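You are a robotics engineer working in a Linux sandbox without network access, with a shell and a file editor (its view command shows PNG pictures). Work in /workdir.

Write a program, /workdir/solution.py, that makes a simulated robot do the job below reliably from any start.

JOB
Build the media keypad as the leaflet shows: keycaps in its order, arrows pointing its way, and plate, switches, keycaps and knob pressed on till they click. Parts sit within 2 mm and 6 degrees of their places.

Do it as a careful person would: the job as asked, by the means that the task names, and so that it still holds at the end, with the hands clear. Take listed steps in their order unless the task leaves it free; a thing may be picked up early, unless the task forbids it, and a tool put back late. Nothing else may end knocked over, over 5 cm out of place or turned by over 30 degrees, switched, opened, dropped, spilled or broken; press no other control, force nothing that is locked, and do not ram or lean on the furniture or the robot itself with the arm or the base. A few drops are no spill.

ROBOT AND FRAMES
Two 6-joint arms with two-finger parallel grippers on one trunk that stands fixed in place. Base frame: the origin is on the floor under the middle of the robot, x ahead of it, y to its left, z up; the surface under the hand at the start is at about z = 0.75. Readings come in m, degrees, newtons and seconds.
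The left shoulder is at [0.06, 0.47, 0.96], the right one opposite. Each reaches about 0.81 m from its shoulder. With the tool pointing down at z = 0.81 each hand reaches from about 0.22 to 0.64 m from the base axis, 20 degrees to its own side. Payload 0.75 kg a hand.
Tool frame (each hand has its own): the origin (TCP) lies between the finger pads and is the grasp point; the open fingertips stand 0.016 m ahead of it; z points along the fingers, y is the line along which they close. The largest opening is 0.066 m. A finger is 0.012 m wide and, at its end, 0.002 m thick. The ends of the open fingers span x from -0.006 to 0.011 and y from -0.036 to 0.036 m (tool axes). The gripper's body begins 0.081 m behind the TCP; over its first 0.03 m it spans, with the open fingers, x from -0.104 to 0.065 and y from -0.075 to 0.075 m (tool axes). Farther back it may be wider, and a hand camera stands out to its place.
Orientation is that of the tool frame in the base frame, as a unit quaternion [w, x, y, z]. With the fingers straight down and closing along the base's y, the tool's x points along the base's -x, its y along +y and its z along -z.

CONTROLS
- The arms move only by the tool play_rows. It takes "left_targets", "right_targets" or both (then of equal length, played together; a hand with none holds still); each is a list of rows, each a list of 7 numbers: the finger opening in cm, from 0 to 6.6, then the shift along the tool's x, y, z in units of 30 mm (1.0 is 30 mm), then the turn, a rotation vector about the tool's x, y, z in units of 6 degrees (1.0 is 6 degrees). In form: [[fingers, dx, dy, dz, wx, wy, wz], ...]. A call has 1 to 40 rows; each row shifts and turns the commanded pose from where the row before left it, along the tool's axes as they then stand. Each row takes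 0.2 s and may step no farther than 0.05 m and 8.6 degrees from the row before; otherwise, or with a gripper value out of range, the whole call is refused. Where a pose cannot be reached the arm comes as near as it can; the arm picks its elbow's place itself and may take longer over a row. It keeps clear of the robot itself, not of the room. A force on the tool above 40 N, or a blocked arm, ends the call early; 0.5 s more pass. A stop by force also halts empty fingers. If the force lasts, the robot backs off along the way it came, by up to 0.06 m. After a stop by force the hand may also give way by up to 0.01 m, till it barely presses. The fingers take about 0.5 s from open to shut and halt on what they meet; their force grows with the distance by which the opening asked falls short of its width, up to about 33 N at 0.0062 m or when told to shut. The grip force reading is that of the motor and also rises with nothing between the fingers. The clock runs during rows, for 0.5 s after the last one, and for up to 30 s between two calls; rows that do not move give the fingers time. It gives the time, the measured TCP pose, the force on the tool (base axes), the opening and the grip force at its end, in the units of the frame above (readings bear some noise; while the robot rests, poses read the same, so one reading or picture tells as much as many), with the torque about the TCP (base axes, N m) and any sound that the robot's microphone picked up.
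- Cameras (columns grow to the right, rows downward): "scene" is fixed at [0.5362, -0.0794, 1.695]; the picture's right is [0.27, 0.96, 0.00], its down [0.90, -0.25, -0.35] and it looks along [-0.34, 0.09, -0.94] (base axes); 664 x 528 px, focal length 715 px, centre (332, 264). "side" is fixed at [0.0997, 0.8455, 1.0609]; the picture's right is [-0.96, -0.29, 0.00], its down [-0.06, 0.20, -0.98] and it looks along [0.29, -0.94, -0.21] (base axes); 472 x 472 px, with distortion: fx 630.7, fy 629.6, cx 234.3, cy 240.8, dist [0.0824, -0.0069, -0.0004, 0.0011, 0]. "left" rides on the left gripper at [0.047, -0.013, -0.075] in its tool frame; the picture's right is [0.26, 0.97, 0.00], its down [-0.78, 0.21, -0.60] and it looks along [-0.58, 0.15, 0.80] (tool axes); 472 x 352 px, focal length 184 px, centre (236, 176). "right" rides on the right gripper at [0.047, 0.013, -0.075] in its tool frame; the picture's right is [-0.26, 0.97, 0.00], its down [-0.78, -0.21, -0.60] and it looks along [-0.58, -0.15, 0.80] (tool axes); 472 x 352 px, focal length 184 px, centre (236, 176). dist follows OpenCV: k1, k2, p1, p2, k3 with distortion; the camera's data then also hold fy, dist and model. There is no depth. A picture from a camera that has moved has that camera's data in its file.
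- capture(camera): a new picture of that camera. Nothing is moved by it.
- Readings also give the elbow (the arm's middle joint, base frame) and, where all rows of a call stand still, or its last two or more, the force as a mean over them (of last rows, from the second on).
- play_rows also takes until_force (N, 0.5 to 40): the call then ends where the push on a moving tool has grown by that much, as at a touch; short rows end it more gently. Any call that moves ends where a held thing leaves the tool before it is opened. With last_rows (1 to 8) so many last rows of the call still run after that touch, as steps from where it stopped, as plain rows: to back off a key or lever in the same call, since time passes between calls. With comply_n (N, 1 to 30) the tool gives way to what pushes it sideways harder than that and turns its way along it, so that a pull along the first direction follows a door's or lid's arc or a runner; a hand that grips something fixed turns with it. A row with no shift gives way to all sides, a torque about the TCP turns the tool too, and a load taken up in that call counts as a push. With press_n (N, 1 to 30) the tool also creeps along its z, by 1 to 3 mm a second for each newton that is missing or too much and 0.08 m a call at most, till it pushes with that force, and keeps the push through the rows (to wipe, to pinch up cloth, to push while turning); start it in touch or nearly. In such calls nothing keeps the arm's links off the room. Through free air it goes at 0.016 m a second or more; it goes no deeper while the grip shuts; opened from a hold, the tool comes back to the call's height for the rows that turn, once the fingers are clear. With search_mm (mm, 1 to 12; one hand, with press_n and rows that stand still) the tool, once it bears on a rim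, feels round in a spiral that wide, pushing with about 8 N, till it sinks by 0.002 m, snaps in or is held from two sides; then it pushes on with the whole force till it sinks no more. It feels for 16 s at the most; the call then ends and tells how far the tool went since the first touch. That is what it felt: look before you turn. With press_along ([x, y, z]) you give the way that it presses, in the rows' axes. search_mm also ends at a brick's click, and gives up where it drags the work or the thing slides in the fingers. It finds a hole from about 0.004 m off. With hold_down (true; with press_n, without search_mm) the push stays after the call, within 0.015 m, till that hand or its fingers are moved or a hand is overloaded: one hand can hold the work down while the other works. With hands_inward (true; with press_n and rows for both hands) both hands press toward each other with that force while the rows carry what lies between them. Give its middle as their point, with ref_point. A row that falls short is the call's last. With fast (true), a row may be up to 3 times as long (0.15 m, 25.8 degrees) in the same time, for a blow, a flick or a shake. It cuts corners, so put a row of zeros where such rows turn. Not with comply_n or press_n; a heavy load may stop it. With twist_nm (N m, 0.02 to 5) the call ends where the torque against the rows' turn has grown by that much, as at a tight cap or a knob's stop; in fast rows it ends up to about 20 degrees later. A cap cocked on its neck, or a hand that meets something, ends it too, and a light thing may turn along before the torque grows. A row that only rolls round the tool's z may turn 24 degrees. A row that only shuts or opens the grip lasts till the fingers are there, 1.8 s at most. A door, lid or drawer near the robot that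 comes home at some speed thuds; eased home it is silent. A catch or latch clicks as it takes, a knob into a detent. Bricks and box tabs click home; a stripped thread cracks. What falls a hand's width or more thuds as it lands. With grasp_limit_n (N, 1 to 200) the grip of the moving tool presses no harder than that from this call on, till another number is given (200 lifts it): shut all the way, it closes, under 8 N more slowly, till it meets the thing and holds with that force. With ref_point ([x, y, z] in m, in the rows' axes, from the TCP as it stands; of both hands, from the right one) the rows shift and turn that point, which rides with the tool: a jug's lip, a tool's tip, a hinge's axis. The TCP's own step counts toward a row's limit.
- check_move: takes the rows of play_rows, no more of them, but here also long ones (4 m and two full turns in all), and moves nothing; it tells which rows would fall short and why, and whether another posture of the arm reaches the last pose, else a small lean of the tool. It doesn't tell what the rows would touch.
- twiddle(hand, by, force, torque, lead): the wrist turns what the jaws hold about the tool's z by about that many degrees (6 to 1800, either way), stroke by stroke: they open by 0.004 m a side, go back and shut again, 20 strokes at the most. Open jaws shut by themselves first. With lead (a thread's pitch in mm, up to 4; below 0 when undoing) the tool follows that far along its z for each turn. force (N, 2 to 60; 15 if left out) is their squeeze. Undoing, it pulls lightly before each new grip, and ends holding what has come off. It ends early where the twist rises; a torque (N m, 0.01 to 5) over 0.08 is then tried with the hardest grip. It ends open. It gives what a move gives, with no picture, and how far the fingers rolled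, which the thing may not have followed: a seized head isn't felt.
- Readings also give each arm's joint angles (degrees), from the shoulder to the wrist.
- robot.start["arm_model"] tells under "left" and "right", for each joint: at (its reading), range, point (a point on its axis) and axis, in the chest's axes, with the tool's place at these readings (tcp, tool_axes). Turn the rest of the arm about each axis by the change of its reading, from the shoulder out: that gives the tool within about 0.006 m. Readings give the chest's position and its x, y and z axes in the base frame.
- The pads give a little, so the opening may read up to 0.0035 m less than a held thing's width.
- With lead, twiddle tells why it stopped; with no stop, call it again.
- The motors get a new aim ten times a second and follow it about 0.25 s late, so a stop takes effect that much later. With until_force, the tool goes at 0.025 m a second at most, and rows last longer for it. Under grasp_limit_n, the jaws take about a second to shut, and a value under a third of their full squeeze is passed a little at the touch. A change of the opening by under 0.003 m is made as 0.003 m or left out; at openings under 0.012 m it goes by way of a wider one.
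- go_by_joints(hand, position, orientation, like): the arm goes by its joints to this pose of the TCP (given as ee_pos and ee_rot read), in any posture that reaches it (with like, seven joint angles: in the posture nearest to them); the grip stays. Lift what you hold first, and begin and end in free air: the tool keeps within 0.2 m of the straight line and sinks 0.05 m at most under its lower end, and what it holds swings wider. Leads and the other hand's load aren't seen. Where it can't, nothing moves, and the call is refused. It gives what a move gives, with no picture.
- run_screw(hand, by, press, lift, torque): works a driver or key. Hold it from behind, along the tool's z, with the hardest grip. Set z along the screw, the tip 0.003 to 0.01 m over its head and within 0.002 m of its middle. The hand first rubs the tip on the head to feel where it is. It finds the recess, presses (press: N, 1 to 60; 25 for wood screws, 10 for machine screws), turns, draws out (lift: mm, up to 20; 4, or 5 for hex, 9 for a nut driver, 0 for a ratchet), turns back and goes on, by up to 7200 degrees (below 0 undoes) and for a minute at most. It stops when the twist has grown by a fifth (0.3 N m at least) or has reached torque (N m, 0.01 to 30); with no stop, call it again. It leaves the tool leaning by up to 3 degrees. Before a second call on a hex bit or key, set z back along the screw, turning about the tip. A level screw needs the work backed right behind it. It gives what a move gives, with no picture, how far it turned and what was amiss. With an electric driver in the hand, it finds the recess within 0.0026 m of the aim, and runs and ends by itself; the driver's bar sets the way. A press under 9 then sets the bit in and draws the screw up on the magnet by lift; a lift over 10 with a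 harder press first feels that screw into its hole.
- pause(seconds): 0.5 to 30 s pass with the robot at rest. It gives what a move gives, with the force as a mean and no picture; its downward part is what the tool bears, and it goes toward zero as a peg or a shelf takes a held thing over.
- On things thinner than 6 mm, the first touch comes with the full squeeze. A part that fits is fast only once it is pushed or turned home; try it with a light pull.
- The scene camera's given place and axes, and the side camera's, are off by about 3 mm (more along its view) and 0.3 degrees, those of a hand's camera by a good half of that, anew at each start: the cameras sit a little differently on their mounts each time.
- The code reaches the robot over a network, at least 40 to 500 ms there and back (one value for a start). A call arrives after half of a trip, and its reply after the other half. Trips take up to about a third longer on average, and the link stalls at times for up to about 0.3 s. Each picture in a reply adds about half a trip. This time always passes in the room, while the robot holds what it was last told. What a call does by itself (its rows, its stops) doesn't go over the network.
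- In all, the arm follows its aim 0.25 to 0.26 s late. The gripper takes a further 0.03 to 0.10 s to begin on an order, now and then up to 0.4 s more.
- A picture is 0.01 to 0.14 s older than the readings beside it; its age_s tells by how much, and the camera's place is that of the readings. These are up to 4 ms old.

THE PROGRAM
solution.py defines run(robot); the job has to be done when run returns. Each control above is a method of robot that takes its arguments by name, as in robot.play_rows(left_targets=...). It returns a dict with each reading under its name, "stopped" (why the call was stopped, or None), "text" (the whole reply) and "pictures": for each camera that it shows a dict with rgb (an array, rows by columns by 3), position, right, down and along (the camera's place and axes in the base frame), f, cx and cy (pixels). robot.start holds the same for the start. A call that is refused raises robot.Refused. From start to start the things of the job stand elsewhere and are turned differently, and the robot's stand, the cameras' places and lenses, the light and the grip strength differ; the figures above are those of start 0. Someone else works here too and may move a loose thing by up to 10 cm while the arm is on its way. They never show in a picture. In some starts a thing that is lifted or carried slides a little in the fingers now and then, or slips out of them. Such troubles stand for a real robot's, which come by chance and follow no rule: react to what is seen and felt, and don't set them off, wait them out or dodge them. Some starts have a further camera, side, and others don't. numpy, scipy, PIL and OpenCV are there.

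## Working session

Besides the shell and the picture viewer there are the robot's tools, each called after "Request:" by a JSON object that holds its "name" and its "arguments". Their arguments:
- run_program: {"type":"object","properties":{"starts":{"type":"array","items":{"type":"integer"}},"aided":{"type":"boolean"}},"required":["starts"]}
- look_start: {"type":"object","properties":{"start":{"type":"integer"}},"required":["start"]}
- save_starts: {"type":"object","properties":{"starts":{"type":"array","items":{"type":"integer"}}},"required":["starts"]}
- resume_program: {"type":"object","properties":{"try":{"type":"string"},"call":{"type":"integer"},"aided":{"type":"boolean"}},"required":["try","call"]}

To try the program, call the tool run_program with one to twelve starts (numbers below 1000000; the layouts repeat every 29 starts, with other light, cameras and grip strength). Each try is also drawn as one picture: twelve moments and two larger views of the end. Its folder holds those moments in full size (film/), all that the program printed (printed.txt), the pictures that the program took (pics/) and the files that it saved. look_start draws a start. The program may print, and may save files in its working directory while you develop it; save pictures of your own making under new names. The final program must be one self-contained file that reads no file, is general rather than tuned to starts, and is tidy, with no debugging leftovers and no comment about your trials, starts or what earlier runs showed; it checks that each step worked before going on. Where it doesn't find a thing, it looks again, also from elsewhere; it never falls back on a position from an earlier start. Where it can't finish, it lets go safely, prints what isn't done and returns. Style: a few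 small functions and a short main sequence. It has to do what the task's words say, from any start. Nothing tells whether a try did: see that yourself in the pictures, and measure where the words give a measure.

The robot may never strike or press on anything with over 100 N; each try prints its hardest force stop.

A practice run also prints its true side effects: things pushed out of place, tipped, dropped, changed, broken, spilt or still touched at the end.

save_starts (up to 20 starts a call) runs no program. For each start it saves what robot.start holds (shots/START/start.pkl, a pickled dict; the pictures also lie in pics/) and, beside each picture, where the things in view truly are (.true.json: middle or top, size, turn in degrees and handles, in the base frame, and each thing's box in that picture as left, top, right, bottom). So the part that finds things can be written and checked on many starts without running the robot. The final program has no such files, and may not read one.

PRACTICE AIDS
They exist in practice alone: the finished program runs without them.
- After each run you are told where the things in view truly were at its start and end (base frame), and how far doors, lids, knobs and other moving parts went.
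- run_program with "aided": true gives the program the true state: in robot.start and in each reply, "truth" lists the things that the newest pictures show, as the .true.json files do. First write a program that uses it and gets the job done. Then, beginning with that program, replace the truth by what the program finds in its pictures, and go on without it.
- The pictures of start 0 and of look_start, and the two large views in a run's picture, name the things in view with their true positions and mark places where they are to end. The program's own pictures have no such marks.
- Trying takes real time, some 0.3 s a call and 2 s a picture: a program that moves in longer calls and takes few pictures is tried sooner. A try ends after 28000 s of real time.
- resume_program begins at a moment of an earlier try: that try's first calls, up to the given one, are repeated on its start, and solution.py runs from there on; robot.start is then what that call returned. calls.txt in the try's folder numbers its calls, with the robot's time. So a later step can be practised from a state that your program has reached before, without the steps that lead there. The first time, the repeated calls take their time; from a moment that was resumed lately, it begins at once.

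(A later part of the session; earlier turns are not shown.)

```bash
cd /workdir && cat src/h_parts.py src/i_bench.py
```

```text
# ---------------------------------------------------------------- recognising small parts

def to_segment(points, a, b):
    """The squared distance from the segment between a and b."""
    x, y, (dx, dy) = points[..., 0] - a[0], points[..., 1] - a[1], b - a
    share = np.clip((x * dx + y * dy) / (dx * dx + dy * dy + 1e-9), 0, 1)
    return (x - share * dx) ** 2 + (y - share * dy) ** 2


def find_paints(view, board):
    """Notes for each pixel how likely it shows each of PAINTS, and any thing at all. The mat sets the white balance."""
    level = np.log(view.image + 5)
    hue = level[..., ::2] - level[..., 1:2]
    spots = view.project(carry(board, at_height(np.mgrid[-285:286:5, -95:96:5].reshape(2, -1).T, 0)))
    on_mat = sample(hue, spots)[(sample(view.open, spots) > 0.99) & (sample(view.image, spots).max(1) < 245)]
    mat = MINT
    for spread in (0.15, 0.08, 0.04):
        weights = np.exp(-((on_mat - mat) ** 2).sum(1) / spread ** 2 / 2)
        mat = (weights @ on_mat + 1e-3 * MINT) / (weights.sum() + 1e-3)
    hue -= (mat - MINT).astype(np.float32)
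    depth = np.linalg.norm(hue, axis=2)
    misfit = [to_segment(hue, 0.55 * np.float32(full), 4 * np.float32(full)) / (0.04 + 0.14 * depth) ** 2 for full in HUES.values()]
    misfit += [(depth / 0.065) ** 2, np.minimum(to_segment(hue, MINT, WOOD), to_segment(hue, WOOD, PLYWOOD)) / 0.05 ** 2]
    *hues, grey, ground = np.exp(-np.minimum(misfit, 50) / 2).astype(np.float32)
    light = level.mean(2)
    light -= cv2.blur(light * ground, (45, 45)) / (cv2.blur(ground, (45, 45)) + 1e-9)
    pale, dark, lit = 1 / (1 + np.exp([-5 * (light + 0.8), 6 * (light + 0.5), -8 * (light + 0.65)]))
    scale = view.open / (sum(hues) + grey + ground + 0.03)
    view.shares = np.dstack([*hues, grey * pale, grey * dark + ground * (1 - lit), ground * lit]) * scale[..., None]
    view.cover = (sum(hues) + grey) * scale


def likeness(view, skin, poses):
    """For each pose, the area (mm²) on which the picture shows the part's paints rather than the ground."""
    placed = (inv(view.pose) @ poses).astype(np.float32)
    facing = np.maximum(-np.einsum("ni,nij->nj", unit(placed[:, :3, 3]), placed[:, :3, :3]) @ skin[:, 3:6].T, 0)
    rows, columns, count = view.shares.shape
    column, row = np.moveaxis(view.pixels(carry(placed, skin[:, :3])).astype(np.int32), -1, 0)
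    cell = (row.clip(0, rows - 1) * columns + column.clip(0, columns - 1)) * count
    return (facing * (view.shares.take(cell + skin[:, 6].astype(int)) - view.shares.take(cell + count - 1))).sum(1)


def off_board(board, points):
    """How far (mm) the points lie outside the board's outline."""
    return (abs(carry(inv(board), points)[..., :2]) / MM - [295, 105]).max(-1)


def floor_under(board, points):
    return board[2, 3] - (off_board(board, points) > 2) * (MAT_Z - TABLE_Z)


def grounded(kind, poses, floor):
    """These poses, raised or lowered till the part stands on the floor."""
    return shift(np.multiply.outer(floor - carry(poses, kind.corners)[..., 2].min(-1), Z)) @ poses


def lying(kind, board, rest, guesses):
    """Poses of a part that rests at this tilt, for rows of x, y, yaw and lean about x and y."""
    points = guesses[:, :3] * [1, 1, 0]
    poses = turn(guesses[:, [3, 4, 2]] * [1, 1, 0]) @ about(Z, guesses[:, 2]) @ about(Y, rest * DEG)
    poses[:, :3, 3] = points - poses[:, :3, 2] * kind.middle * MM
    return grounded(kind, poses, floor_under(board, points))


def search(views, board, point, kind, rest, leaning, random):
    """The likeliest pose near the point for a part that lies at this tilt, or leans from there."""
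    skin = kind.skin[::4] * [1, 1, 1, 4, 4, 4, 1]
    spread = np.array([5 * MM, 5 * MM, 2, 0.45 * leaning, 0.45 * leaning])
    best = np.array([[*point[:2], 0, 0, 0]])
    for count, keep in ((600, 24), (300, 12), (200, 8), (150, 5), (100, 1)):
        guesses = np.vstack([best, np.resize(best, (count, 5)) + random.normal(size=(count, 5)) * spread])
        poses = lying(kind, board, rest, guesses)
        in_edge = abs(off_board(board, centre(kind, poses)) - 4) < 2 - leaning
        scores = np.mean([likeness(view, skin, poses) for view in views], 0) - 0.5 * (gap(guesses, point) / MM) ** 2
        scores -= 999 * (in_edge | (np.hypot(*guesses[:, 3:].T) > 55 * DEG))
        best = guesses[np.argsort(-scores)[:keep]]
        spread = np.minimum(spread * 0.55, [2 * MM, 2 * MM, 0.3, 0.2, 0.2])
    return lying(kind, board, rest, best)[0]


def centre(kind, pose):
    return carry(pose, kind.middle * MM * Z)


def mark_contrast(views, kind, poses):
    """How clearly (-1 to 1) the pictures show the part's mark, for each alias of its pose in them."""
    points, normal, paints = kind.marked[:, :3], unit(kind.marked[0, 3:6]), kind.marked[:, 6]
    mark = paints != paints[0]
    total, weight = 0, 0.5
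    for view, pose in zip(views, poses):
        pixels = view.project(carry(pose @ kind.aliases, points))
        light = np.log(sample(view.image, pixels) + 5).mean(2)
        step = (light[:, mark].mean(1) - light[:, ~mark].mean(1)) * (1 if paints[mark][0] == PAINTS.index("white") else -1)
        facing = rotate(pose @ kind.aliases, normal) @ unit(view.pose[:3, 3] - centre(kind, pose))
        facing = np.clip(facing - 0.3, 0, 1) * sample(view.open, pixels).mean(1) ** 4
        total, weight = total + facing * np.tanh(2.5 * (step - 0.22)), weight + facing
    return total / weight


def fit_part(views, kind, guess, leaning):
    """Refines the pose by the part's edges, with each view a little off; gives how well it explains them, and the pose."""
    middle = shift(centre(kind, guess))
    spread = np.r_[np.array([6, 6, 6] if leaning else [1, 1, 6]) * DEG, np.tile([1.8, 1.8, 0.4], len(views)) * MM]
    poses = lambda x: shift(x[3:].reshape(-1, 3)) @ middle @ turn(x[:3]) @ inv(middle) @ guess
    place = lambda x: inv([view.pose for view in views]) @ poses(x)
    sights = [(view, kind.edges) for view in views]
    x, _ = align(sights, place, spread, (4, 3, 2))
    guess = guess @ kind.aliases[np.argmax(mark_contrast(views, kind, poses(x)))]
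    x, quality = align(sights, place, spread, (2, 1.5), x)
    paints = np.mean([likeness(view, kind.skin, pose[None]) for view, pose in zip(views, poses(x))])
    pose = moved_to(poses(x)[0], poses(x)[:, :3, 3].mean(0))
    looks = paints / 700 + 0.2 * mark_contrast(views, kind, poses(x))[0]
    return quality + looks - 0.17 * leaning + 0.05 * upright(pose) - 0.07 * (kind is SWITCH), pose


def upright(pose):
    return tilt_of(pose) < 15 * DEG


def readings(views, board, point, kinds):
    """What may lie at the point: rows of score, kind and pose."""
    paints = np.mean([paints_at(view, point + np.mgrid[-8:9:2, -8:9:2, 0:1].reshape(3, -1).T * MM) for view in views], 0)
    found, random = [], np.random.default_rng(0)
    for kind in kinds:
        for rest, leaning in 2 * [(rest, False) for rest in kind.rests] + 3 * [(0, True), (0, True), (kind.rests[-1], True)] + [(kind.rests[1], True)]:
            if resemblance(kind, paints) > 0.3:
                score, pose = fit_part(views, kind, search(views, board, point, kind, rest, leaning, random), leaning)
                found.append((score, kind, grounded(kind, pose, floor_under(board, centre(kind, pose)))))
    return found


def propped_readings(views, board, point, kind):
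    """Like `readings`, for a keycap that leans on the rack or on a stand."""
    found, spots = [], [spot for spot in board @ WALL_SPOTS if gap(spot[:3, 3], point) < 10 * MM]
    for spot, tilt, back in itertools.product(spots, (100, 115, 130, 145), (0, 2.5)):
        guess = spot @ shift(-back * MM * X) @ about(Y, tilt * DEG) @ shift(-kind.middle * MM * Z)
        score, pose = fit_part(views, kind, grounded(kind, guess, MAT_Z), True)
        found.append((score + 0.19, kind, grounded(kind, pose, MAT_Z)))
    return found


def paints_at(view, points):
    column, row = view.project(points).astype(int).clip(0, np.array(view.open.shape[::-1]) - 1).T
    return view.shares[row, column].mean(0)


def resemblance(kind, paints):
    """How well (0 to 1) a mix of paints suits this kind of part."""
    own = np.bincount(kind.skin[:, 6].astype(int), minlength=len(PAINTS)) / len(kind.skin)
    return np.sqrt(own * paints / (paints[:-1].sum() + 1e-3)).sum()


# ---------------------------------------------------------------- what lies where

@dataclass(eq=False)
class Big:
    """One of the long parts. Its frame lies in the middle of its underside."""
    name: str
    edges: np.ndarray
    blocks: list            # outlines and their heights
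    width: float
    hold: float             # the height of the fingertips on it
    height: float           # at which it lies over the mat at first
    pose: np.ndarray = None
    home: np.ndarray = None
    lost: bool = False      # whether it may no longer lie at its pose
    littered: bool = False  # whether a small part may have fallen on it

    @property
    def corners(self):
        return at_height(along_outline(oblong(160, self.width), 8), 0)


@dataclass(eq=False)
class Thing:
    """A loose small part; its kind and pose are known once it has been looked at closely."""
    point: np.ndarray
    paints: np.ndarray
    kind: Kind = None
    pose: np.ndarray = None

    def block(self):
        if self.pose is None:
            return shift(self.point), disc(21), 9
        corners = carry(self.pose, self.kind.corners) / MM
        return np.eye(4), cv2.convexHull(corners[:, :2].astype(np.float32))[:, 0], corners[:, 2].max()


class Bench:
    """The robot's two arms, and what it knows of the things before it."""

    def __init__(self, robot):
        self.robot = robot
        self.arms = self.left, self.right = Arm(robot, "left"), Arm(robot, "right")
        self.plate = Big("plate", PLATE_EDGES, [(oblong(160, 46), 5)], 46, 0.3, 8)
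        self.circuit = Big("circuit board", CIRCUIT_EDGES, [(oblong(154, 40), 1.6), (disc(16, KNOB_X), 20)], 40, -3.5, 8)
        self.keypad = Big("case", CASE_EDGES, [(oblong(160, 46), 14), (oblong(66, 34), 19), (oblong(150, 4), 25)], 46, 4, 0)
        self.big, self.loose = [self.plate, self.circuit, self.keypad], []

    def relief(self, without=None, fixed_only=False):
        blocks = [(self.board, oblong(590, 210), 0), (self.board, RACK, 6.2),
                  (np.eye(4), oblong(354, 2000), 850),                          # the robot's stand
                  (self.leaflet, oblong(1200, 300, 0, 178), 25),                # tools beside the leaflet
                  (self.leaflet, oblong(300, 300, -470, -60), 40)]              # the dish
        blocks += [(self.board, stand, 8) for stand in STANDS]
        blocks += [(part.pose, *block) for part in self.big if part is not without for block in part.blocks]
        blocks += [thing.block() for thing in self.loose if thing is not without and not fixed_only]
        return Relief(self.board, self.leaflet, blocks)

    def over_rack(self, point):
        return bool((abs(carry(inv(self.board), point)[:2] / MM - RACK.mean(0)) < np.ptp(RACK, axis=0) / 2 + 3).all())

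    def sort_out(self, view):
        """Keeps those paints of the view that lie over the bare mat or table, and the bright ones over the dark rack."""
        pixels = np.stack(np.meshgrid(*[np.arange(size) + 0.5 for size in view.open.shape[::-1]]), -1)
        x, y, _ = np.moveaxis(carry(inv(self.leaflet), view.hits(pixels, TABLE_Z)) / MM, -1, 0)
        fixed, behind = self.relief(fixed_only=True), np.zeros(x.shape)
        for level in MAT_Z + np.array([2, 6, 12, 18, 24, 31, 38]) * MM:
            points = view.hits(pixels, level)
            top = fixed.tops(points, [2])[0]
            behind = np.maximum(behind, (top - MAT_Z) * (top > level) * (points[..., 0] > 0.185))
        low = (x > -295) & (x < 358) & (y > -265) & (y < np.where(abs(x) < 216, -1, 25)) & (behind < 7 * MM)
        bare = low & (behind == 0)
        find_paints(view, self.board)
        view.shares[..., :-1] *= low[..., None]
        view.shares[~bare, -3:-1] = view.shares[~bare, -3:-1] ** 3 * [1, 0]
        view.cover = np.clip(2.5 * np.where(bare, view.cover, view.shares[..., :-1].sum(2)) - 1.25, 0, 1)
        return view

    def note_loose(self, view, near=None, steepest=42 * DEG):
        """Brings the list of loose parts up to date with this view. Around `near` it adds none that may be mere glare."""
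        steep = lambda point: unit(view.pose[:3, 3] - point)[2] > np.cos(steepest)
        patch = np.mgrid[-4:5:2, -4:5:2, 0:1].reshape(3, -1).T * MM
        self.sort_out(view)
        self.loose = [thing for thing in self.loose
                      if not (steep(thing.point) and paints_at(view, thing.point + patch)[-1] > 0.9)]
        frame = self.board @ shift([20 * MM, 0, 5 * MM])
        cover, grid = top_view(view, view.cover, frame, (0.36, 0.17), 1.5 * MM)
        cover = cv2.GaussianBlur(cover, (0, 0), 3)
        cover -= np.maximum(*[cv2.morphologyEx(cover, cv2.MORPH_OPEN, np.ones(line)) for line in ((1, 41), (41, 1))])
        for peak in sorted(peaks(cover, 4, 0.23), key=lambda peak: -cover[peak]):
            point = carry(frame, [*grid[peak], 0])
            paints = paints_at(view, point + patch)
            point = view.hits(view.project(point), floor_under(self.board, point) + 6 * MM)
            wanted = near is None or gap(point, near) < 50 * MM and paints[PAINTS.index("white")] < 0.8 * paints[:-1].sum()
            if wanted and steep(point) and all(gap(point, thing.point) > 13 * MM for thing in self.loose):
                self.loose.append(Thing(point, paints))
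        return view

    def note_big(self, view, part):
        """Finds a long part in a picture of the scene camera."""
        find_paints(view, self.board)
        others = [other.pose for other in self.big if other not in (part, self.keypad) and other.pose is not None]
        inside = at_height(along_outline(oblong(150, 36), 5), np.median(part.edges[:, 2]) / MM)
        at_home = lambda pose: part.home is not None and gap(pose[:3, 3], part.home[:3, 3]) < 12 * MM
        fits = [(quality + 0.3 * sample(view.cover, view.project(carry(pose, inside))).mean()
                 + 0.15 * at_home(pose) - 0.15 * self.over_rack(pose[:3, 3]), pose)
                for pose, quality in spot_long_part(view, self.board, part.edges, part.height)
                if all(gap(pose[:3, 3], other[:3, 3]) > 40 * MM for other in others)]
        if not fits:
            raise Trouble(f"the {part.name} is not to be seen")
        _, part.pose = max(fits, key=lambda fit: fit[0])

    def scene(self):
        return View(self.robot.capture(camera="scene")["pictures"]["scene"])

    def park(self, *arms):
        for arm in arms:
            drawn_in, aside = parking(arm)
            if not np.allclose(arm.joints, aside, atol=4 * DEG):
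                travel(arm, arm.true_pose(drawn_in), self.relief())
                arm.swing(aside)

    def use(self, arm):
        """Takes the other arm out of this one's way, and this one back from its side."""
        self.park(self.left if arm is self.right else self.right)
        drawn_in, aside = parking(arm)
        if np.allclose(arm.joints, aside, atol=4 * DEG):
            arm.swing(drawn_in)
        return arm

    def survey(self):
        self.park(*self.arms)
        self.loose = []
        self.note_loose(self.scene(), steepest=70 * DEG)

    def get_ready(self):
        """Finds the board and the things on it, and calibrates both arms against them."""
        for arm in self.arms:
            for joints in parking(arm):
                arm.swing(joints)
        view = self.scene()
        self.board, quality = find_board(view)
        if quality < 0.25:
            raise Trouble("the project board is not to be seen")
        self.leaflet = find_leaflet(view, self.board)
        self.plate.home, self.circuit.home = self.board @ shift(np.array([[-195, -45, 8], [-195, 45, 8]]) * MM)
        for part in self.big:
            self.note_big(view, part)
        self.note_loose(view, steepest=70 * DEG)
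        for arm in (self.right, self.left):
            calibrate(self.use(arm), self.board, [(part.edges, part.pose) for part in self.big])
```

```bash
cd /workdir && cat src/j_plan.py src/k_handle.py
```

```text
# ---------------------------------------------------------------- choosing grasps

APPROACH = 30               # mm along the fingers
REGRASP = 10                # the cost of setting a part down and taking it anew
YAWS, LEANS, SLANTS = np.arange(0, 360, 30), np.arange(-50, 51, 5), np.arange(0, 360, 5)


def gripping(height, slant=0.0, depth=0.0, x=0.0):
    """The tool's pose in a part's frame, its tips `depth` past the point at this height."""
    return pointing_down(np.array([x, 0, height]) * MM, 0, slant) @ shift(depth * MM * Z - FINGERTIP)


def opening(kind):
    return (kind.width + 8) * MM


def strain(arm, poses):
    """How awkward these poses are for the arm; infinite where it cannot come and go."""
    q = np.array([arm.joints_for(each) for each in (poses, backed(poses, APPROACH), raised(poses, 25))])
    slack = np.minimum(q - LOWEST, HIGHEST - q).min(0) / DEG
    cost = np.exp(-slack.clip(0) / [2, 2, 11, 10, 5, 4]) @ [4, 4, 16, 4, 4, 4] + 8 * (1 + poses[..., 2, 2])
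    return np.where((slack > 0).all(-1) & (poses[..., 2, 2] < -0.5), cost, np.inf)


def effort(arm, poses, relief, width):
    """The strain of these poses, plus a cost for how near the hand comes to other things."""
    cost = strain(arm, poses)
    room = relief.room(carry(poses[cost < np.inf], hand_points(width)))
    cost[cost < np.inf] += np.where(room < -2, np.inf, 16 * np.exp(-room / 2))
    return cost


def free_spots(bench, relief):
    """Clear places on the mat, spread out from where both hands reach."""
    points = carry(bench.board, at_height(np.mgrid[-270:271:6, -78:79:6].reshape(2, -1).T, 0))
    room = relief.room(points[:, None] + at_height(np.vstack([disc(26, corners=16), disc(12, corners=6)]), 1))
    order = np.argsort(abs(points[:, 1]) + abs(points[:, 0] - 0.33) / 2 - room * 0.01)
    spots = []
    for point in points[order][room[order] >= 5]:
        if all(gap(point, spot) > 25 * MM for spot in spots):
            spots.append(point)
    return shift(spots[:30])


def wall_spots(bench, relief):
    spots = bench.board @ WALL_SPOTS
    return spots[relief.room(carry(spots, at_height(np.mgrid[-16:1:4, -12:13:4].reshape(2, -1).T, -7))) >= 2]


class Regrasps:
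    """The cheapest ways of getting a held part upright into the left hand by setting it down and taking it anew.

    A grasp's slant is the angle between the fingers and the part's own down, about the line along which they close.
    """

    def __init__(self, bench, kind, relief):
        free = free_spots(bench, relief)
        self.spots = np.concatenate([free, wall_spots(bench, relief)]) if PROPPED in kind.rests else free
        poses = self.spots[:, None, None] @ about(Z, YAWS * DEG)[:, None] @ gripping(4.5, LEANS * DEG)
        self.efforts = np.array([effort(arm, poses, relief, opening(kind)) for arm in bench.arms])     # arm, spot, yaw, lean
        straight = np.max([np.roll(self.efforts[0, :, :, len(LEANS) // 2], 3 * i, 1) for i in range(4)], 0)
        at_wall = (np.arange(len(self.spots)) >= len(free))[:, None]
        self.holding = np.full((2, len(SLANTS)), np.inf)                                              # arm, slant
        for _ in range(5):
            self.letting_go = np.full((len(SLANTS), *straight.shape), np.inf)                          # tilt, spot, yaw
            for rest in kind.rests:
                taking = [(self.efforts + self.holding[:, None, None, np.round((LEANS - tilt) / 5).astype(int) % 72]).min((0, 3))
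                          for tilt in (rest, -rest)]
                lying_so = np.minimum(taking[0], np.roll(taking[1], 6, 1))
                if rest in (0, 180):
                    lying_so = np.minimum(lying_so, np.roll(lying_so, 3, 1))
                if rest == 0:
                    lying_so = np.minimum(lying_so, straight)
                lying_so = np.where(at_wall & (YAWS == 0) if rest == PROPPED else ~at_wall, lying_so, np.inf)
                for tilt, cost in ((rest, lying_so), (-rest, np.roll(lying_so, 6, 1))):
                    topple = (wrap(SLANTS - tilt, 360) / (8 if rest else 17)) ** 4
                    self.letting_go = np.minimum(self.letting_go, REGRASP + cost + topple[:, None, None])
            self.holding = np.array([[self.placings(hand, slant).min() for slant in SLANTS] for hand in (0, 1)])

    def placings(self, hand, slant):
        """The whole cost by spot, yaw and lean at which this hand may set the part down."""
        return self.efforts[hand] + np.moveaxis(self.letting_go[np.round((LEANS - slant) / 5).astype(int) % 72], 0, -1)

    def best_placing(self, hand, slant):
        costs = self.placings(hand, slant)
        spot, yaw, lean = np.unravel_index(np.argmin(costs), costs.shape)
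        return self.spots[spot] @ pointing_down(0 * Z, YAWS[yaw] * DEG, LEANS[lean] * DEG)


def choose_grasp(bench, thing, seat, reluctance):
    """The arm and grasp with which best to take the part, and that grasp's effort; `reluctance` weighs against regrasps."""
    kind, relief = thing.kind, bench.relief(without=thing)
    turns = about(Z, np.linspace(0, 2 * np.pi, max(4, kind.turns), endpoint=False))
    fitting = strain(bench.left, seat @ HALF_TURNS @ gripping(kind.hold)).clip(0, 999)
    grasps = turns @ gripping(kind.hold)
    costs = effort(bench.left, thing.pose @ grasps, relief, opening(kind))
    costs += [fitting[0], np.inf, fitting[1], np.inf] if kind.turns == 1 else fitting.min()
    options = [(costs - fitting.min(), bench.left, grasps)]
    if options[0][0].min() > REGRASP + reluctance:
        for arm, onward in zip(bench.arms, Regrasps(bench, kind, relief).holding):
            for x, height, fault in [(0, 4.5, 0), (0, 7.8, 8)] + [(-4, 4.5, 4), (4, 4.5, 4)] * (kind is not KNOB):
                grasps = turns[:, None] @ gripping(kind.middle, SLANTS * DEG, max(kind.middle - height, -0.8), x)
                costs = effort(arm, thing.pose @ grasps, relief, opening(kind)) + onward + fault + reluctance
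                options.append((costs.ravel(), arm, grasps.reshape(-1, 4, 4)))
    costs, arm, grasps = min(options, key=lambda option: option[0].min())
    grasp = grasps[np.argmin(costs)]
    return arm, grasp, effort(arm, thing.pose @ grasp[None], relief, opening(kind))[0] if costs.min() < np.inf else np.inf


def choose_any_grasp(bench, thing):
    """Like `choose_grasp`, for a hemmed-in part that may be taken by any two sides or corners; also gives the opening."""
    relief, corners, options = bench.relief(without=thing), carry(thing.pose, thing.kind.corners), []
    low = corners[:, 2].min()
    for spin in about(Z, np.arange(0, 360, 10) * DEG):
        tools = shift([*thing.point[:2], low]) @ spin @ gripping(max(4.5, (thing.point[2] - low) / MM - 2), LEANS * DEG)
        width = 2 * abs((corners - thing.point) @ spin[:3, 1]).max() + 6 * MM
        for arm in bench.arms:
            costs = effort(arm, tools, relief, width) + (width - opening(thing.kind)) / (2 * MM)
            options.append((arm, inv(thing.pose) @ tools[np.argmin(costs)], costs.min(), width))
    return min(options, key=lambda option: option[2])


def seated_tools(bench, seat):
    """The poses at which the left hand, with its fingers across the keypad, has the part that it holds in the seat."""
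    arm = bench.left
    tools = seat @ about(Z, np.linspace(0, 2 * np.pi, arm.part.turns, endpoint=False)) @ inv(arm.held)
    across = abs(tools[:, 1, 1])
    return bench.keypad.pose @ tools[(across > max(0.95, across.max() - 1e-3)) & (tools[:, 2, 2] < -0.95)]


# ---------------------------------------------------------------- looking at small parts and moving them

def look_closely(bench, arm, point, earlier):
    """A close view of the point, from another side than the earlier views."""
    relief = bench.relief()
    yaw, lean = np.mgrid[0:360:15, -40:41:20].reshape(2, -1) * DEG
    poses = np.concatenate([pointing_down(point, yaw, lean) @ shift(np.array([x, 0, -50]) * MM) for x in (-8, -45)])
    sights = unit((poses @ arm.true_mount())[:, :3, 3] - point)
    cost = abs(arm.joints_for(poses) - arm.joints).max(1) + 100 * ~arm.reaches(poses) + np.repeat([0, 4], len(yaw))
    cost -= relief.room(carry(raised(poses, -10), hand_points(45 * MM)))
    cost += 8 * np.maximum(0, np.arccos(sights[:, 2]) - (45 if earlier else 25) * DEG)
    for view in earlier:
        cost += 8 * np.maximum(0, 35 * DEG - np.arccos(np.clip(sights @ unit(view.pose[:3, 3] - point), -1, 1)))
    arm.grip = 45 * MM
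    travel(arm, poses[np.argmin(cost)], relief)
    return bench.note_loose(arm.look(), point)


def inspect(bench, thing):
    """Finds out what the thing is and how it lies, or strikes it from the list."""
    left, right = [gap(thing.point, arm.shoulder) for arm in bench.arms]
    arm = bench.use(bench.left if left < max(0.58, right) else bench.right)
    floors = [bench.board] + [raised(bench.board, 6.2)] * bench.over_rack(thing.point)
    views = [look_closely(bench, arm, thing.point, [])]
    while thing in bench.loose and len(views) < 4:
        views.append(look_closely(bench, arm, thing.point, views))
        found = [reading for floor in floors for reading in readings(views, floor, thing.point, [thing.kind] if thing.kind else KINDS)]
        for kind in {kind for _, kind, _ in found if PROPPED in kind.rests}:
            found += propped_readings(views, bench.board, thing.point, kind)
        score, kind, pose = max(found, key=lambda reading: reading[0], default=(0, None, None))
        if score < 0.3:
            break
        rivals = [rival for rival, other, lie in found
                  if other is not kind or lie[:3, 2] @ pose[:3, 2] < 0.95 or abs(lie[2, 3] - pose[2, 3]) > 4 * MM]
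        if len(views) == 4 or score > max(rivals, default=0) + 0.1:
            thing.kind, thing.pose, thing.point = kind, pose, centre(kind, pose)
            return
    bench.loose = [other for other in bench.loose if other is not thing]


def look_over_table(bench, arm):
    """Searches this arm's part of the table with its hand camera."""
    for x, y in itertools.product((-250, -120, 10, 140) if arm is bench.left else (310, 180), (-100, 90)):
        point = carry(bench.board, np.array([x, y, 0]) * MM)
        out = (point - arm.shoulder) * [1, 1, 0]
        goal = pointing_down(point, np.arctan2(out[1], out[0]) + np.pi * (y < 0), 0) @ shift(-0.1 * Z)
        if arm.reaches(goal):
            travel(bench.use(arm), goal, bench.relief())
            bench.note_loose(arm.look())


def find(bench, kind):
    """A loose part of this kind whose pose is known."""
    for search_again in (bench.survey, lambda: look_over_table(bench, bench.left), lambda: look_over_table(bench, bench.right), None):
        for _ in range(10):
            likely = [thing for thing in bench.loose if thing.kind is kind or not thing.kind and resemblance(kind, thing.paints) > 0.3]
            if not likely:
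                break
            thing = max(likely, key=lambda thing: 2 if thing.kind else resemblance(kind, thing.paints))
            if thing.pose is None:
                inspect(bench, thing)
            if thing in bench.loose and thing.kind is kind:
                return thing
        if search_again:
            search_again()
    raise Missing(f"no {kind.name} is to be seen")


def measure_held(arm, view):
    """Brings the pose of the held small part up to date from this picture."""
    arm.check_hold()
    kind, guess = arm.part, arm.pose @ arm.held
    frame = moved_to(arm.pose, centre(kind, guess))
    pose, quality = locate(view, kind.edges, guess, (1.5, 0.7, 1, 2, 4, 2), frame)
    if quality < 0.3:
        fits = [locate(view, kind.edges, frame @ about(Y, angle * DEG) @ inv(frame) @ guess, (3, 1, 2, 3, 6, 3), frame) for angle in (-20, 0, 20)]
        pose, _ = max(fits + [(pose, quality + 0.05)], key=lambda fit: fit[1])
    contrast = mark_contrast([view], kind, [pose])
    contrast[0] += 0.25
    arm.held = inv(arm.pose) @ pose @ kind.aliases[np.argmax(contrast)]


def reach_for(bench, arm, thing, grasp, width):
    """Puts the open fingers around the part; gives the part's pose as it was seen last."""
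    arm.grip = width + 10 * MM
    travel(bench.use(arm), backed(thing.pose @ grasp, APPROACH), bench.relief())
    view = bench.note_loose(arm.look(), thing.point)
    pose, quality = locate(view, thing.kind.edges, thing.pose, (2.5, 2.5, 0.2, 1, 1, 3), shift(thing.point))
    if quality < 0.15 or thing not in bench.loose:
        raise Trouble(f"the {thing.kind.name} is no longer where it was")
    arm.grip, goal = width, pose @ grasp
    arm.slide(backed(goal, 15), 5 * MM)
    arm.settle(backed(goal, 12), goal[:3, 2], MM)
    arm.slide(goal, 3 * MM)
    if np.linalg.norm((goal - arm.pose)[:3, 3]) > 1.2 * MM:
        arm.play([arm.aim + np.clip(arm.joints_for(goal) - arm.joints, -0.5 * DEG, 0.5 * DEG)])
    bench.loose.remove(thing)
    return pose


def pick_up(bench, arm, thing, grasp):
    arm.take(thing.kind, reach_for(bench, arm, thing, grasp, opening(thing.kind)))
    arm.slide(raised(backed(arm.pose, 10), 20))
    measure_held(arm, arm.look())


def set_down(bench, arm):
    """Sets the held part down on a free spot, turned as far toward upright as the hand can; gives it as a loose thing."""
    kind, held, relief = arm.part, arm.held, bench.relief()
    slant = np.arctan2(held[0, 2], -held[2, 2]) / DEG
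    tool = Regrasps(bench, kind, relief).best_placing(bench.arms.index(arm), slant)
    pose = grounded(kind, shift(tool[:3, 3] - centre(kind, tool @ held)) @ tool @ held, MAT_Z)
    goal = pose @ inv(held)
    travel(arm, raised(backed(goal, 12), 12), relief)
    arm.slide(backed(goal, 10))
    arm.settle(backed(goal, 6), goal[:3, 2], MM)
    arm.check_hold()
    arm.slide(backed(goal, -1), 2 * MM)
    arm.release()
    bench.loose.append(Thing(centre(kind, pose), None, kind))
    arm.slide(backed(goal, APPROACH))
    return bench.loose[-1]


def move_into_the_open(bench, thing, arm, grasp, width):
    """Carries a hemmed-in part to a free spot as it lies."""
    pose = reach_for(bench, arm, thing, grasp, width)
    arm.set_grip(0)
    level = flat(*centre(thing.kind, pose), np.arctan2(-arm.pose[0, 1], arm.pose[1, 1]))
    arm.take(replace(thing.kind, width=max(arm.width / MM, 9), middle=0, rests=(0,),
                     corners=carry(inv(level) @ pose, thing.kind.corners)), level)
    arm.slide(raised(backed(arm.pose, 10), 20))
    set_down(bench, arm).kind = thing.kind


def make_room(bench, thing, worth):
    """Moves the part, or else a neighbour, into the open if that takes less effort than `worth`; tells whether it did."""
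    near = sorted(bench.loose, key=lambda other: gap(other.point, thing.point))
    for other in [other for other in near if gap(other.point, thing.point) < 45 * MM]:
        if other.pose is None:
            inspect(bench, other)
        if other not in bench.loose:
            return True
        arm, grasp, cost, width = choose_any_grasp(bench, other)
        if cost < worth:
            move_into_the_open(bench, other, arm, grasp, width)
            return True
    return False


def fetch(bench, kind, seat):
    """Gets a part of this kind upright into the left hand; gives the tool's pose that would seat it."""
    for moves in range(12):
        thing = find(bench, kind)
        arm, grasp, cost = choose_grasp(bench, thing, bench.keypad.pose @ seat, 3 * moves)
        if cost > 18 + 3 * moves and make_room(bench, thing, cost - 6):
            continue
        if cost == np.inf:
            raise Trouble(f"no hand can get at the {kind.name}")
        pick_up(bench, arm, thing, grasp)
        if arm is bench.left and carry(inv(arm.held), FINGERTIP)[2] / MM > kind.hold - 3.5:
            tools = [tool for tool in seated_tools(bench, seat) if strain(arm, tool) < np.inf]
            if tools:
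                return min(tools, key=lambda tool: strain(arm, tool))
        set_down(bench, arm)
    raise Trouble(f"the {kind.name} would not come upright")
```

```bash
cd /workdir && cat src/l_build.py; cat exp/trace.py exp/drop.py exp/e21.py
```

```text
# ---------------------------------------------------------------- moving the long parts

CIRCUIT_SEAT, PLATE_SEAT, PLATE_REST, PIN_TOP = 19.2, 20.6, 21.5, 25
ASIDE = np.array([(0, 0), (0, 0), (0, 0), (1, 0), (-1, 0), (0, 1), (0, -1), (1.5, 1), (-1.5, -1), (1.5, -1), (-1.5, 1)]) * MM


def lower(arm, goal, entry):
    """Lowers the held part, which meets its counterpart `entry` mm above the goal; gives by how many mm it misses."""
    arm.settle(raised(goal, entry + 2.5), -Z)
    for height in np.linspace(entry - 2, -1, 2 if entry < 8 else 4):
        arm.slide(raised(goal, height), 1.5 * MM)
        miss = (arm.pose - goal)[:3, 3] / MM
        if miss[2] > height + 5:
            break
    return miss


def look_along(bench, part, tool, height):
    """A picture of the whole length of a long part, with the hand turned as `tool` is if that can be."""
    arm, level = bench.use(bench.left), np.median(part.edges[:, 2]) / MM
    poses = np.concatenate([part.pose @ HALF_TURNS @ gripping(level + height, x=x) for x in (-38, -18, 2)])
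    arm.grip = 62 * MM
    travel(arm, poses[np.argmin(strain(arm, poses) - 20 * poses[:, :3, 0] @ tool[:3, 0] + [0, 0, 4, 4, 8, 8])], bench.relief())
    return arm.look()


def measure_big(bench, part, tool):
    view = look_along(bench, part, tool, 30)
    (pose, quality), (_, reversed_quality) = [locate(view, part.edges, guess, (3, 3, 1, 0.3, 0.6, 1)) for guess in part.pose @ HALF_TURNS]
    if quality < max(0.3, reversed_quality - 0.08):
        part.lost = True
        raise Trouble(f"the {part.name} is no longer where it was")
    part.pose = pose


def find_big(bench, part):
    """Finds a long part that fell or was moved: roughly from above, then with the hand camera at any height and tilt."""
    bench.park(*bench.arms)
    scene = bench.scene()
    bench.note_big(scene, part)
    ray = scene.pose[:3, 3] - part.pose[:3, 3]
    height, roll, pitch = np.mgrid[0:31:5, -30:31:15, -12:13:4].reshape(3, -1)
    guesses = shift(np.outer(height - part.height, ray / ray[2] * MM)) @ part.pose @ turn(np.c_[roll, pitch, 0 * roll] * DEG)
    guesses = guesses[carry(guesses, part.corners)[..., 2].min(1) > TABLE_Z + 5 * MM]
    view = look_along(bench, part, np.eye(4), 50)
    fits = [refine([view], part.edges, guess @ half_turn, (2, 2, 2, 5, 2, 1.5)) for guess in guesses for half_turn in HALF_TURNS]
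    part.pose, _ = max(fits, key=lambda fit: fit[1])
    part.lost = False


def lay_down(bench, part, place, entry=6):
    """Lays the held long part on the place, trying again a little aside where it catches."""
    arm = bench.left
    travel(arm, raised(place @ inv(arm.held), 25), bench.relief(without=part))
    for aside in ASIDE:
        arm.slide(raised(place @ inv(arm.held), entry + 7))
        arm.check_hold()
        pose, _ = locate(arm.look(), part.edges, arm.pose @ arm.held, (2.5, 1, 1.5, 1, 2, 1))
        arm.held = inv(arm.pose) @ pose
        goal = place @ shift([*aside, 0]) @ inv(arm.held)
        if lower(arm, goal, entry)[2] < entry / 2 + 0.5:
            break
    arm.release()
    part.pose, part.lost = place, False
    arm.slide(raised(goal, 35))


def take_big(bench, part, places, base=None):
    """Lifts a long part for the handiest of these places, which lie on the part `base` if one is given; gives that place."""
    arm, frame = bench.left, lambda: base.pose if base else np.eye(4)
    grasps = np.concatenate([HALF_TURNS @ gripping(part.hold, x=x) for x in (0, -15, 15, -30, 30)])
    costs = effort(arm, raised(part.pose @ grasps, 5), bench.relief(without=part), 60 * MM).clip(0, 99) + abs(grasps[:, 0, 3]) / 0.01
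    costs = costs + strain(arm, part.pose @ grasps) + strain(arm, frame() @ places[:, None] @ grasps)
    if costs.min() == np.inf:
        raise Trouble(f"the left hand cannot get at the {part.name}")
    place, grasp = np.unravel_index(np.argmin(costs), costs.shape)
    place, grasp = places[place], grasps[grasp]
    if base:
        measure_big(bench, base, base.pose @ place @ grasp)
    measure_big(bench, part, part.pose @ grasp)
    goal = part.pose @ grasp
    arm.slide(backed(goal, 16))
    arm.settle(backed(goal, 10), goal[:3, 2], MM)
    arm.slide(goal, 3 * MM)
    part.lost = True
    arm.take(part, part.pose)
    arm.slide(raised(arm.pose, 40))
    return frame() @ place


def draw_keypad_near(bench):
    """Moves the keypad if the left hand could not work well on all of it."""
    keypad, far = bench.keypad, lambda poses: gap(carry(poses, at_height(oblong(110, 1), 0)), bench.left.shoulder).max(-1)
    if far(keypad.pose) > 0.56:
        x, y, yaw = np.mgrid[-200:100:8, -70:71:8, 0:180:15].reshape(3, -1)
        places = bench.board @ shift(np.c_[x, y, 0 * x] * MM) @ about(Z, yaw * DEG)
        body = carry(places, at_height(np.vstack([along_outline(oblong(160, y), 8) for y in (1, 24, 46)]), 1))
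        room = bench.relief(without=keypad).room(body) - 99 * (off_board(bench.board, body).max(1) > 0)
        cost = np.maximum(far(places) - 0.52, 0) / 0.005 + 16 * np.exp(-room / 3) + gap(places[:, :3, 3], keypad.pose[:3, 3]) / 0.05
        if room[np.argmin(cost)] >= 2:
            lay_down(bench, keypad, take_big(bench, keypad, places[np.argmin(cost)] @ HALF_TURNS))


def tip_off(bench):
    """Tilts the keypad over the mat and turns it round, so that whatever lies loose on it slides off."""
    arm, keypad = bench.left, bench.keypad
    place = take_big(bench, keypad, keypad.pose[None])
    spots = carry(bench.board, at_height(np.c_[-200:151:25] * [1, 0], 125))
    q = arm.joints_for(shift(spots)[:, None] @ about(Z, YAWS * DEG) @ pointing_down(0 * Z, 0, 70 * DEG))
    sweeps = np.linspace(q * [1, 1, 1, 1, 1, 0] - 150 * DEG * np.eye(6)[5], q * [1, 1, 1, 1, 1, 0] + 150 * DEG * np.eye(6)[5], 9)
    relief, points = bench.relief(without=keypad), np.vstack([hand_points(arm.width), carry(arm.held, keypad.corners)])
    room = relief.room(carry(raised(arm.true_pose(sweeps), -10), points)).min(0)
    slack = np.minimum(q - LOWEST, HIGHEST - q)[..., :5].min(-1)
    apart = gap(spots[:, None], carry(place, keypad.corners)).min(1, keepdims=True)
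    worth = np.where((room >= 5) & (slack > 0), np.minimum(apart, 0.12) + np.minimum(slack, 15 * DEG) / 20, -np.inf)
    if worth.max() > 0:
        sweep = sweeps[:, *np.unravel_index(np.argmax(worth), worth.shape)]
        travel(arm, raised(shift(arm.true_pose(sweep[4])[:3, 3] - arm.pose[:3, 3]) @ arm.pose, -50), relief)
        travel(arm, arm.true_pose(sweep[4]), relief)
        arm.play(arm.aim_for(sweep[[0, -1, 4]]))
    lay_down(bench, keypad, place)
    keypad.littered = False
    bench.survey()


def put_on_pins(bench, part, turns, height):
    """Takes the part from its stands, where it goes back first if it fell, and lays it over the case's pins."""
    if abs(carry(inv(part.home) @ part.pose, part.corners)[:, 2]).max() > 4 * MM or gap(part.pose[:3, 3], part.home[:3, 3]) > 20 * MM:
        lay_down(bench, part, take_big(bench, part, part.home @ HALF_TURNS))
    draw_keypad_near(bench)
    place = take_big(bench, part, raised(turns, height), bench.keypad)
    lay_down(bench, part, place, PIN_TOP - height)
    measure_big(bench, part, bench.left.pose)
    ends = at_height(oblong(146, 1), 0)
    if np.linalg.norm((carry(part.pose, ends) - carry(place, ends)) * [1, 1, 0.9], axis=1).max() > 3.5 * MM:
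        raise Trouble(f"the {part.name} does not lie on its pins")


# ---------------------------------------------------------------- building the keypad

def push_till_click(arm, most):
    """Pushes down harder and harder till it clicks, with up to about `most` newtons."""
    rest, clicks = arm.joints, arm.clicks
    with suppress(Stopped):
        for force in range(14, most + 1, 6):
            if arm.clicks == clicks:
                arm.push(rest, force, 3)
    arm.push(rest, 0)


def hover(arm, top, width):
    """Holds the fingertips, this far apart, over a spot; gives the tool's pose at which they touch it."""
    poses = top @ HALF_TURNS @ gripping(0)
    goal = poses[np.argmin(abs(arm.joints_for(poses) - arm.joints).max(1))]
    arm.slide(raised(goal, 14))
    arm.set_grip(width * MM)
    return goal


def press_on(arm, top, width):
    """Presses on this spot with the fingertips till it clicks."""
    goal, clicks = hover(arm, top, width), arm.clicks
    arm.settle(raised(goal, 7), -Z)
    arm.slide(goal, 2 * MM)
    if arm.clicks == clicks:
        push_till_click(arm, 56)
    arm.slide(raised(goal, 20))


def lifted(edges, height, x=0):
    return edges + np.pad([x * MM, 0, height * MM], (0, 10))


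def fit_circuit_board(bench):
    put_on_pins(bench, bench.circuit, HALF_TURNS, CIRCUIT_SEAT)
    keypad = bench.keypad
    keypad.name, keypad.pose = "keypad", raised(bench.circuit.pose, -CIRCUIT_SEAT)
    keypad.edges = np.vstack([lifted(CIRCUIT_EDGES, CIRCUIT_SEAT), CASE_RIM])
    keypad.blocks += [(outline, top + CIRCUIT_SEAT) for outline, top in bench.circuit.blocks]
    bench.big.remove(bench.circuit)


def fit_plate(bench):
    clicks = bench.left.clicks
    put_on_pins(bench, bench.plate, HALF_TURNS[:1], PLATE_REST)
    press_on(bench.left, raised(bench.plate.pose, 5), 28)
    if bench.left.clicks == clicks:
        raise Trouble("the plate did not click")
    keypad = bench.keypad
    keypad.pose, keypad.edges = raised(bench.plate.pose, -PLATE_REST), lifted(PLATE_EDGES, PLATE_SEAT)
    keypad.blocks.append((oblong(160, 46), PLATE_SEAT + 5))
    bench.big.remove(bench.plate)


def line_up(bench, seat, goal):
    """Holds the part over its seat and looks at both; gives a better goal for the tool."""
    arm, keypad = bench.left, bench.keypad
    arm.slide(raised(goal, arm.part.entry + 6))
    view = arm.look()
    measure_held(arm, view)
    view.hide(carry(inv(arm.true_mount()) @ arm.held, arm.part.corners))
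    pose, quality = locate(view, keypad.edges, keypad.pose, (2, 2, 0.5, 0.4, 0.4, 1), keypad.pose @ seat)
    if quality < 0.25:
        keypad.lost = True
        raise Trouble("the keypad is no longer where it was")
    keypad.pose = pose
    for tool in seated_tools(bench, seat):
        if tool[:3, 0] @ goal[:3, 0] > 0.8:
            return tool
    raise Trouble(f"the {arm.part.name} has turned in the fingers")


def insert(bench, seat, goal):
    """Pushes the held part into its seat till it clicks, trying again a little aside where it catches."""
    arm, keypad, kind, at_first = bench.left, bench.keypad, bench.left.part, bench.left.clicks
    travel(arm, raised(goal, kind.entry + 20), bench.relief(without=keypad))
    for aside in ASIDE:
        goal, clicks = line_up(bench, seat, goal), arm.clicks
        *beside, above = lower(arm, shift(rotate(keypad.pose, np.r_[aside, 0])) @ goal, kind.entry)
        if above < 3 and np.hypot(*beside) < 2 or arm.clicks > clicks:
            break
    else:
        raise Trouble(f"the {kind.name} would not go in")
    if arm.clicks == clicks:
        push_till_click(arm, 32)
    arm.release()
    arm.slide(raised(goal, 22))
    if arm.clicks == clicks:
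        press_on(arm, raised(keypad.pose @ seat, kind.top), kind.width - 10)
    if arm.clicks == at_first:
        raise Trouble(f"the {kind.name} did not click")


def put_right(bench, kind, seat):
    """Clears the keypad of loose parts. If one has stayed in the seat, presses it home; tells whether one has."""
    arm, keypad = bench.left, bench.keypad
    tip_off(bench)
    measure_big(bench, keypad, keypad.pose @ gripping(0))
    top = raised(keypad.pose @ seat, kind.top)
    goal, clicks = hover(arm, top, kind.width - 10), arm.clicks
    height = lower(arm, raised(goal, -5.5), 10)[2] - 5.5
    if height < -4:
        arm.slide(raised(goal, 20))
        return False
    press_on(arm, top, kind.width - 10)
    if arm.clicks == clicks and height > 1.5:
        raise Trouble(f"something sticks in the seat of the {kind.name}")
    return True


def fit_small(bench, kind, x):
    keypad, seat = bench.keypad, shift(np.array([x, 0, kind.seat]) * MM)
    try:
        draw_keypad_near(bench)
        if not (keypad.littered and put_right(bench, kind, seat)):
            insert(bench, seat, fetch(bench, kind, seat))
    except Trouble as trouble:
        above = min(gap(arm.pose[:3, 3], carry(keypad.pose, keypad.corners)).min() for arm in bench.arms) < 45 * MM
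        keypad.littered |= isinstance(trouble, Missing) or above and not keypad.lost
        raise
    own = lifted(kind.edges, kind.seat, x)
    covered = (abs(keypad.edges[:, :2] / MM - [x, 0]) < kind.width / 2 + 0.5).all(1)
    keypad.edges = np.vstack([keypad.edges[~covered], own[own[:, 2] > (PLATE_SEAT + 5.1) * MM]])
    keypad.blocks.append((oblong(kind.width, x=x), kind.seat + kind.corners[:, 2].max() / MM))


# ---------------------------------------------------------------- the whole job

def free_hands(bench):
    """Lifts both hands clear and puts down what they hold."""
    for arm in bench.arms:
        if arm.part and not arm.holds():
            arm.release()
        arm.slide(raised(arm.pose, 30))
        if isinstance(arm.part, Big):
            lay_down(bench, arm.part, arm.part.pose)
        elif arm.part:
            set_down(bench, arm)


def recover(bench):
    free_hands(bench)
    for part in bench.big:
        if part.lost:
            find_big(bench, part)
    bench.survey()


def attempt(bench, step, arguments, tries=6):
    """Does the step; after any trouble it frees the hands, looks at everything anew and tries again."""
    for tried in range(1, tries + 1):
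        try:
            if tried > 1 and step is not Bench.get_ready:
                recover(bench)
            return step(bench, *arguments)
        except Trouble:
            if tried == tries:
                raise


def run(robot):
    bench = Bench(robot)
    steps = [("finding the parts", Bench.get_ready), ("the circuit board", fit_circuit_board), ("the plate", fit_plate)]
    steps += [(f"switch {number}", fit_small, SWITCH, x) for number, x in enumerate(KEY_X, 1)]
    steps += [(f"the {kind.name}", fit_small, kind, x) for kind, x in zip(KEYCAPS + [KNOB], [*KEY_X, KNOB_X])]
    for done, (_, step, *arguments) in enumerate(steps):
        try:
            attempt(bench, step, arguments)
        except Trouble as trouble:
            print(f"Stopped, as {trouble}. Not done:", ", ".join(name for name, *_ in steps[done:]))
            if not done:
                return
            with suppress(Trouble):
                free_hands(bench)
            break
    with suppress(Trouble):
        bench.park(*bench.arms)
import pickle, sys, time, traceback, functools
np.set_printoptions(precision=2, suppress=True, linewidth=200)
OUT = open('out.txt', 'w', buffering=1); DEPTH = [0]; PICS = []; MOVES = []; STATE = dict(troubles=0, cap=2600, most=9, tag='')
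class Enough(Exception): pass
def say(*a): print(' ' * DEPTH[0], *a, file=OUT)
def fmt(T): return '[%s]' % ' '.join('%.1f' % v for v in np.r_[T[:3, 3] / MM, rotation_vector(T) / DEG])
def brief(v):
    if isinstance(v, (Kind, Big)): return v.name
    if isinstance(v, Arm): return v.side
    if isinstance(v, Thing): return 'Thing(%s %s%s)' % (v.kind and v.kind.name, (v.point / MM).round(), '' if v.pose is None else ' T%d' % (tilt_of(v.pose) / DEG))
    if isinstance(v, np.ndarray): return fmt(v) if v.shape == (4, 4) else str(v.round(1)) if v.shape == (3,) else str(v.shape)
    if isinstance(v, float): return '%.3f' % v
    if isinstance(v, tuple): return ' '.join(map(brief, v))
    return '' if isinstance(v, (Bench, View, Relief, list)) else str(v)
class Spy:
    def __init__(s, robot): s.r = robot; s.n = 0; s.t = 0; s.truth = None; s.start = robot.start; s.Refused = robot.Refused
    def __getattr__(s, name):
        def call(**k):
            if s.n > STATE['cap'] or STATE['troubles'] > STATE['most']: raise Enough('enough')
            try: r = getattr(s.r, name)(**k)
            except s.Refused as e: s.n += 1; say('!! refused', name, str(e)[:150]); raise
            s.n += 1; s.t = r.get('time', s.t)
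            if name == 'capture':
                s.truth = r.get('truth'); s.pic = r['pictures'][k['camera']]
                if k['camera'] == 'scene': PICS.append(('scene', s.pic, camera_pose(s.pic), None, None, s.truth, [], 'scene'))
            odd = [l for l in r['text'].split('\n') if 'heard' in l or 'short' in l]
            if odd or r.get('stopped'): say('!!', s.n, odd, r.get('stopped'), r.get('left_wrist_force'))
            return r
        return call
def traced(name, owner=None):
    f = getattr(owner, name) if owner else globals()[name]
    @functools.wraps(f)
    def g(*a, **k):
        say('>', name, '#%d t%.0f' % (SPY.n, SPY.t), brief(tuple(x for x in a if not isinstance(x, np.ndarray)))); DEPTH[0] += 1; STATE['tag'] = name
        if name in CHECKPOINTS: checkpoint(a[0])
        try: r = f(*a, **k)
        except Trouble as e:
            if not hasattr(e, 'said'): say('TROUBLE', e); print('#%d' % SPY.n, e); e.said = 1; STATE['troubles'] += 1
            raise
        finally: DEPTH[0] -= 1
        if r is not None: say('<', name, brief(r))
        elif name == 'inspect': say('<', brief(a[1]), a[1] in a[0].loose)
        elif name == 'survey': say('<', ' '.join(str((t.point[:2] / MM).round()) + PAINTS[np.argmax(t.paints[:-1])][:3] for t in a[0].loose))
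        return r
    setattr(owner, name, g) if owner else globals().__setitem__(name, g)
CHECKPOINTS = ('fit_small', 'fit_plate', 'fit_circuit_board')
def checkpoint(b):
    idx = lambda k: KINDS.index(k) if k else None
    pickle.dump(dict(arms=[{k: v for k, v in vars(a).items() if k not in ('robot', 'part')} for a in b.arms], board=b.board, leaflet=b.leaflet,
        parts=[vars(p) for p in (b.circuit, b.plate, b.keypad)], big=[p.name for p in b.big], loose=[(t.point, t.paints, idx(t.kind), t.pose) for t in b.loose]), open('ck%d.pkl' % SPY.n, 'wb'))
def restore(robot, name):
    S = pickle.load(open('/workdir/runs/' + name, 'rb')); b = Bench.__new__(Bench); b.robot = robot
    b.arms = b.left, b.right = Arm.__new__(Arm), Arm.__new__(Arm)
    for a, d in zip(b.arms, S['arms']): vars(a).update(d); a.robot = robot; a.part = None; a.read(robot.start)
    b.board, b.leaflet = S['board'], S['leaflet']; parts = b.circuit, b.plate, b.keypad = [Big(**d) for d in S['parts']]; b.big = [p for p in parts if p.name in S['big']]
    b.loose = [Thing(p, q, None if k is None else KINDS[k], T) for p, q, k, T in S['loose']]
    return b
for n in '''inspect look_over_table pick_up set_down choose_grasp choose_any_grasp move_into_the_open make_room measure_big find_big lay_down move_big put_on_pins
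 press_on lower fit_circuit_board fit_plate insert fit_small calibrate recover free_hands put_right tip_off take_big turn_over'''.split():
    if n in globals(): traced(n)
traced('survey', Bench); traced('get_ready', Bench)
locate_ = locate
def locate(view, edges, guess, spread, frame=None):
    pose, q = locate_(view, edges, guess, spread, frame); who = sys._getframe(1).f_code.co_name
    say(who, 'pic%d q%.2f' % (len(PICS) - 1, q), fmt(inv(guess) @ pose)); PICS[-1][6].append((edges, guess, pose))
    return pose, q
readings_ = readings
def readings(views, *a):
    r = readings_(views, *a); s = sorted(r, key=lambda x: -x[0]); say('pic%d' % (len(PICS) - 1), ' | '.join('%s %.2f T%d' % (k.name[:6], s, tilt_of(p) / DEG) for s, k, p in s[:5]))
    if r: PICS[-1][6].append((s[0][1].edges, s[0][2], s[0][2]))
    return r
look_ = Arm.look
def look(a):
    v = look_(a); PICS.append((STATE.get('tag'), SPY.pic, v.pose, a.pose, a.width, SPY.truth, [], a.side)); return v
Arm.look = look
slide_ = Arm.slide
def slide(a, goal, step=15 * MM):
    slide_(a, goal, step)
    if step < 4 * MM: say('slide', fmt(inv(goal) @ a.pose), 'F', a.force)
Arm.slide = slide
settle_ = Arm.settle
def settle(a, goal, *r):
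    n = SPY.n; settle_(a, goal, *r); say('settle', SPY.n - n, fmt(inv(goal) @ a.pose))
Arm.settle = settle
push_ = Arm.push
def push(a, rest, force, rows=4):
    push_(a, rest, force, rows); say('push', force, fmt(inv(a.true_pose(rest)) @ a.pose), 'F', a.force)
Arm.push = push
grip_ = Arm.set_grip
def set_grip(a, width, **k):
    grip_(a, width, **k)
    if width == 0: say('width', a.width)
Arm.set_grip = set_grip
main_ = run
def run(robot):
    global SPY
    SPY = Spy(robot)
    try: globals().get('main', main_)(SPY)
    except (Trouble, Enough) as e: print('GAVE UP', e)
    except Exception: say(traceback.format_exc()); print(traceback.format_exc().strip().split('\n')[-1])
    say('end #%d t%.0f cpu %.0f pics %d' % (SPY.n, SPY.t, time.process_time(), len(PICS))); print('end #%d' % SPY.n)
    pickle.dump(PICS, open('pics.pkl', 'wb'))
import os, re
START = int(re.search(r'start(\d+)', os.getcwd())[1]); RNG = np.random.default_rng(START); COUNT = {}
travel_ = travel
def travel(arm, goal, relief):
    who = sys._getframe(1).f_code.co_name; name = arm.part and arm.part.name
    if who in ('insert', 'lay_down') and name:
        COUNT[name] = COUNT.get(name, 0) + 1
        if DROPS.get(name) == COUNT[name]:
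            if who == 'insert':
                travel_(arm, goal @ shift([RNG.uniform(-25, 25) * MM * (RNG.random() < .7), RNG.normal() * 5 * MM, 0]), relief)
                arm.slide(raised(arm.pose, -RNG.uniform(0, 14)))
            else:
                arm.play([arm.aim_for(arm.joints + RNG.uniform(.3, 1) * (arm.joints_for(goal) - arm.joints))])
            arm.grip = arm.width + 10 * MM; arm.play([arm.aim] * 2); say('DROPPED', name)
            raise Stopped('dropped ' + name)
    travel_(arm, goal, relief)
DROPS = {'circuit board': 1, 'plate': 1} if START % 3 else {'plate': 1}
def fit_small(*a): raise Enough('done')
STATE['most'] = 7
```

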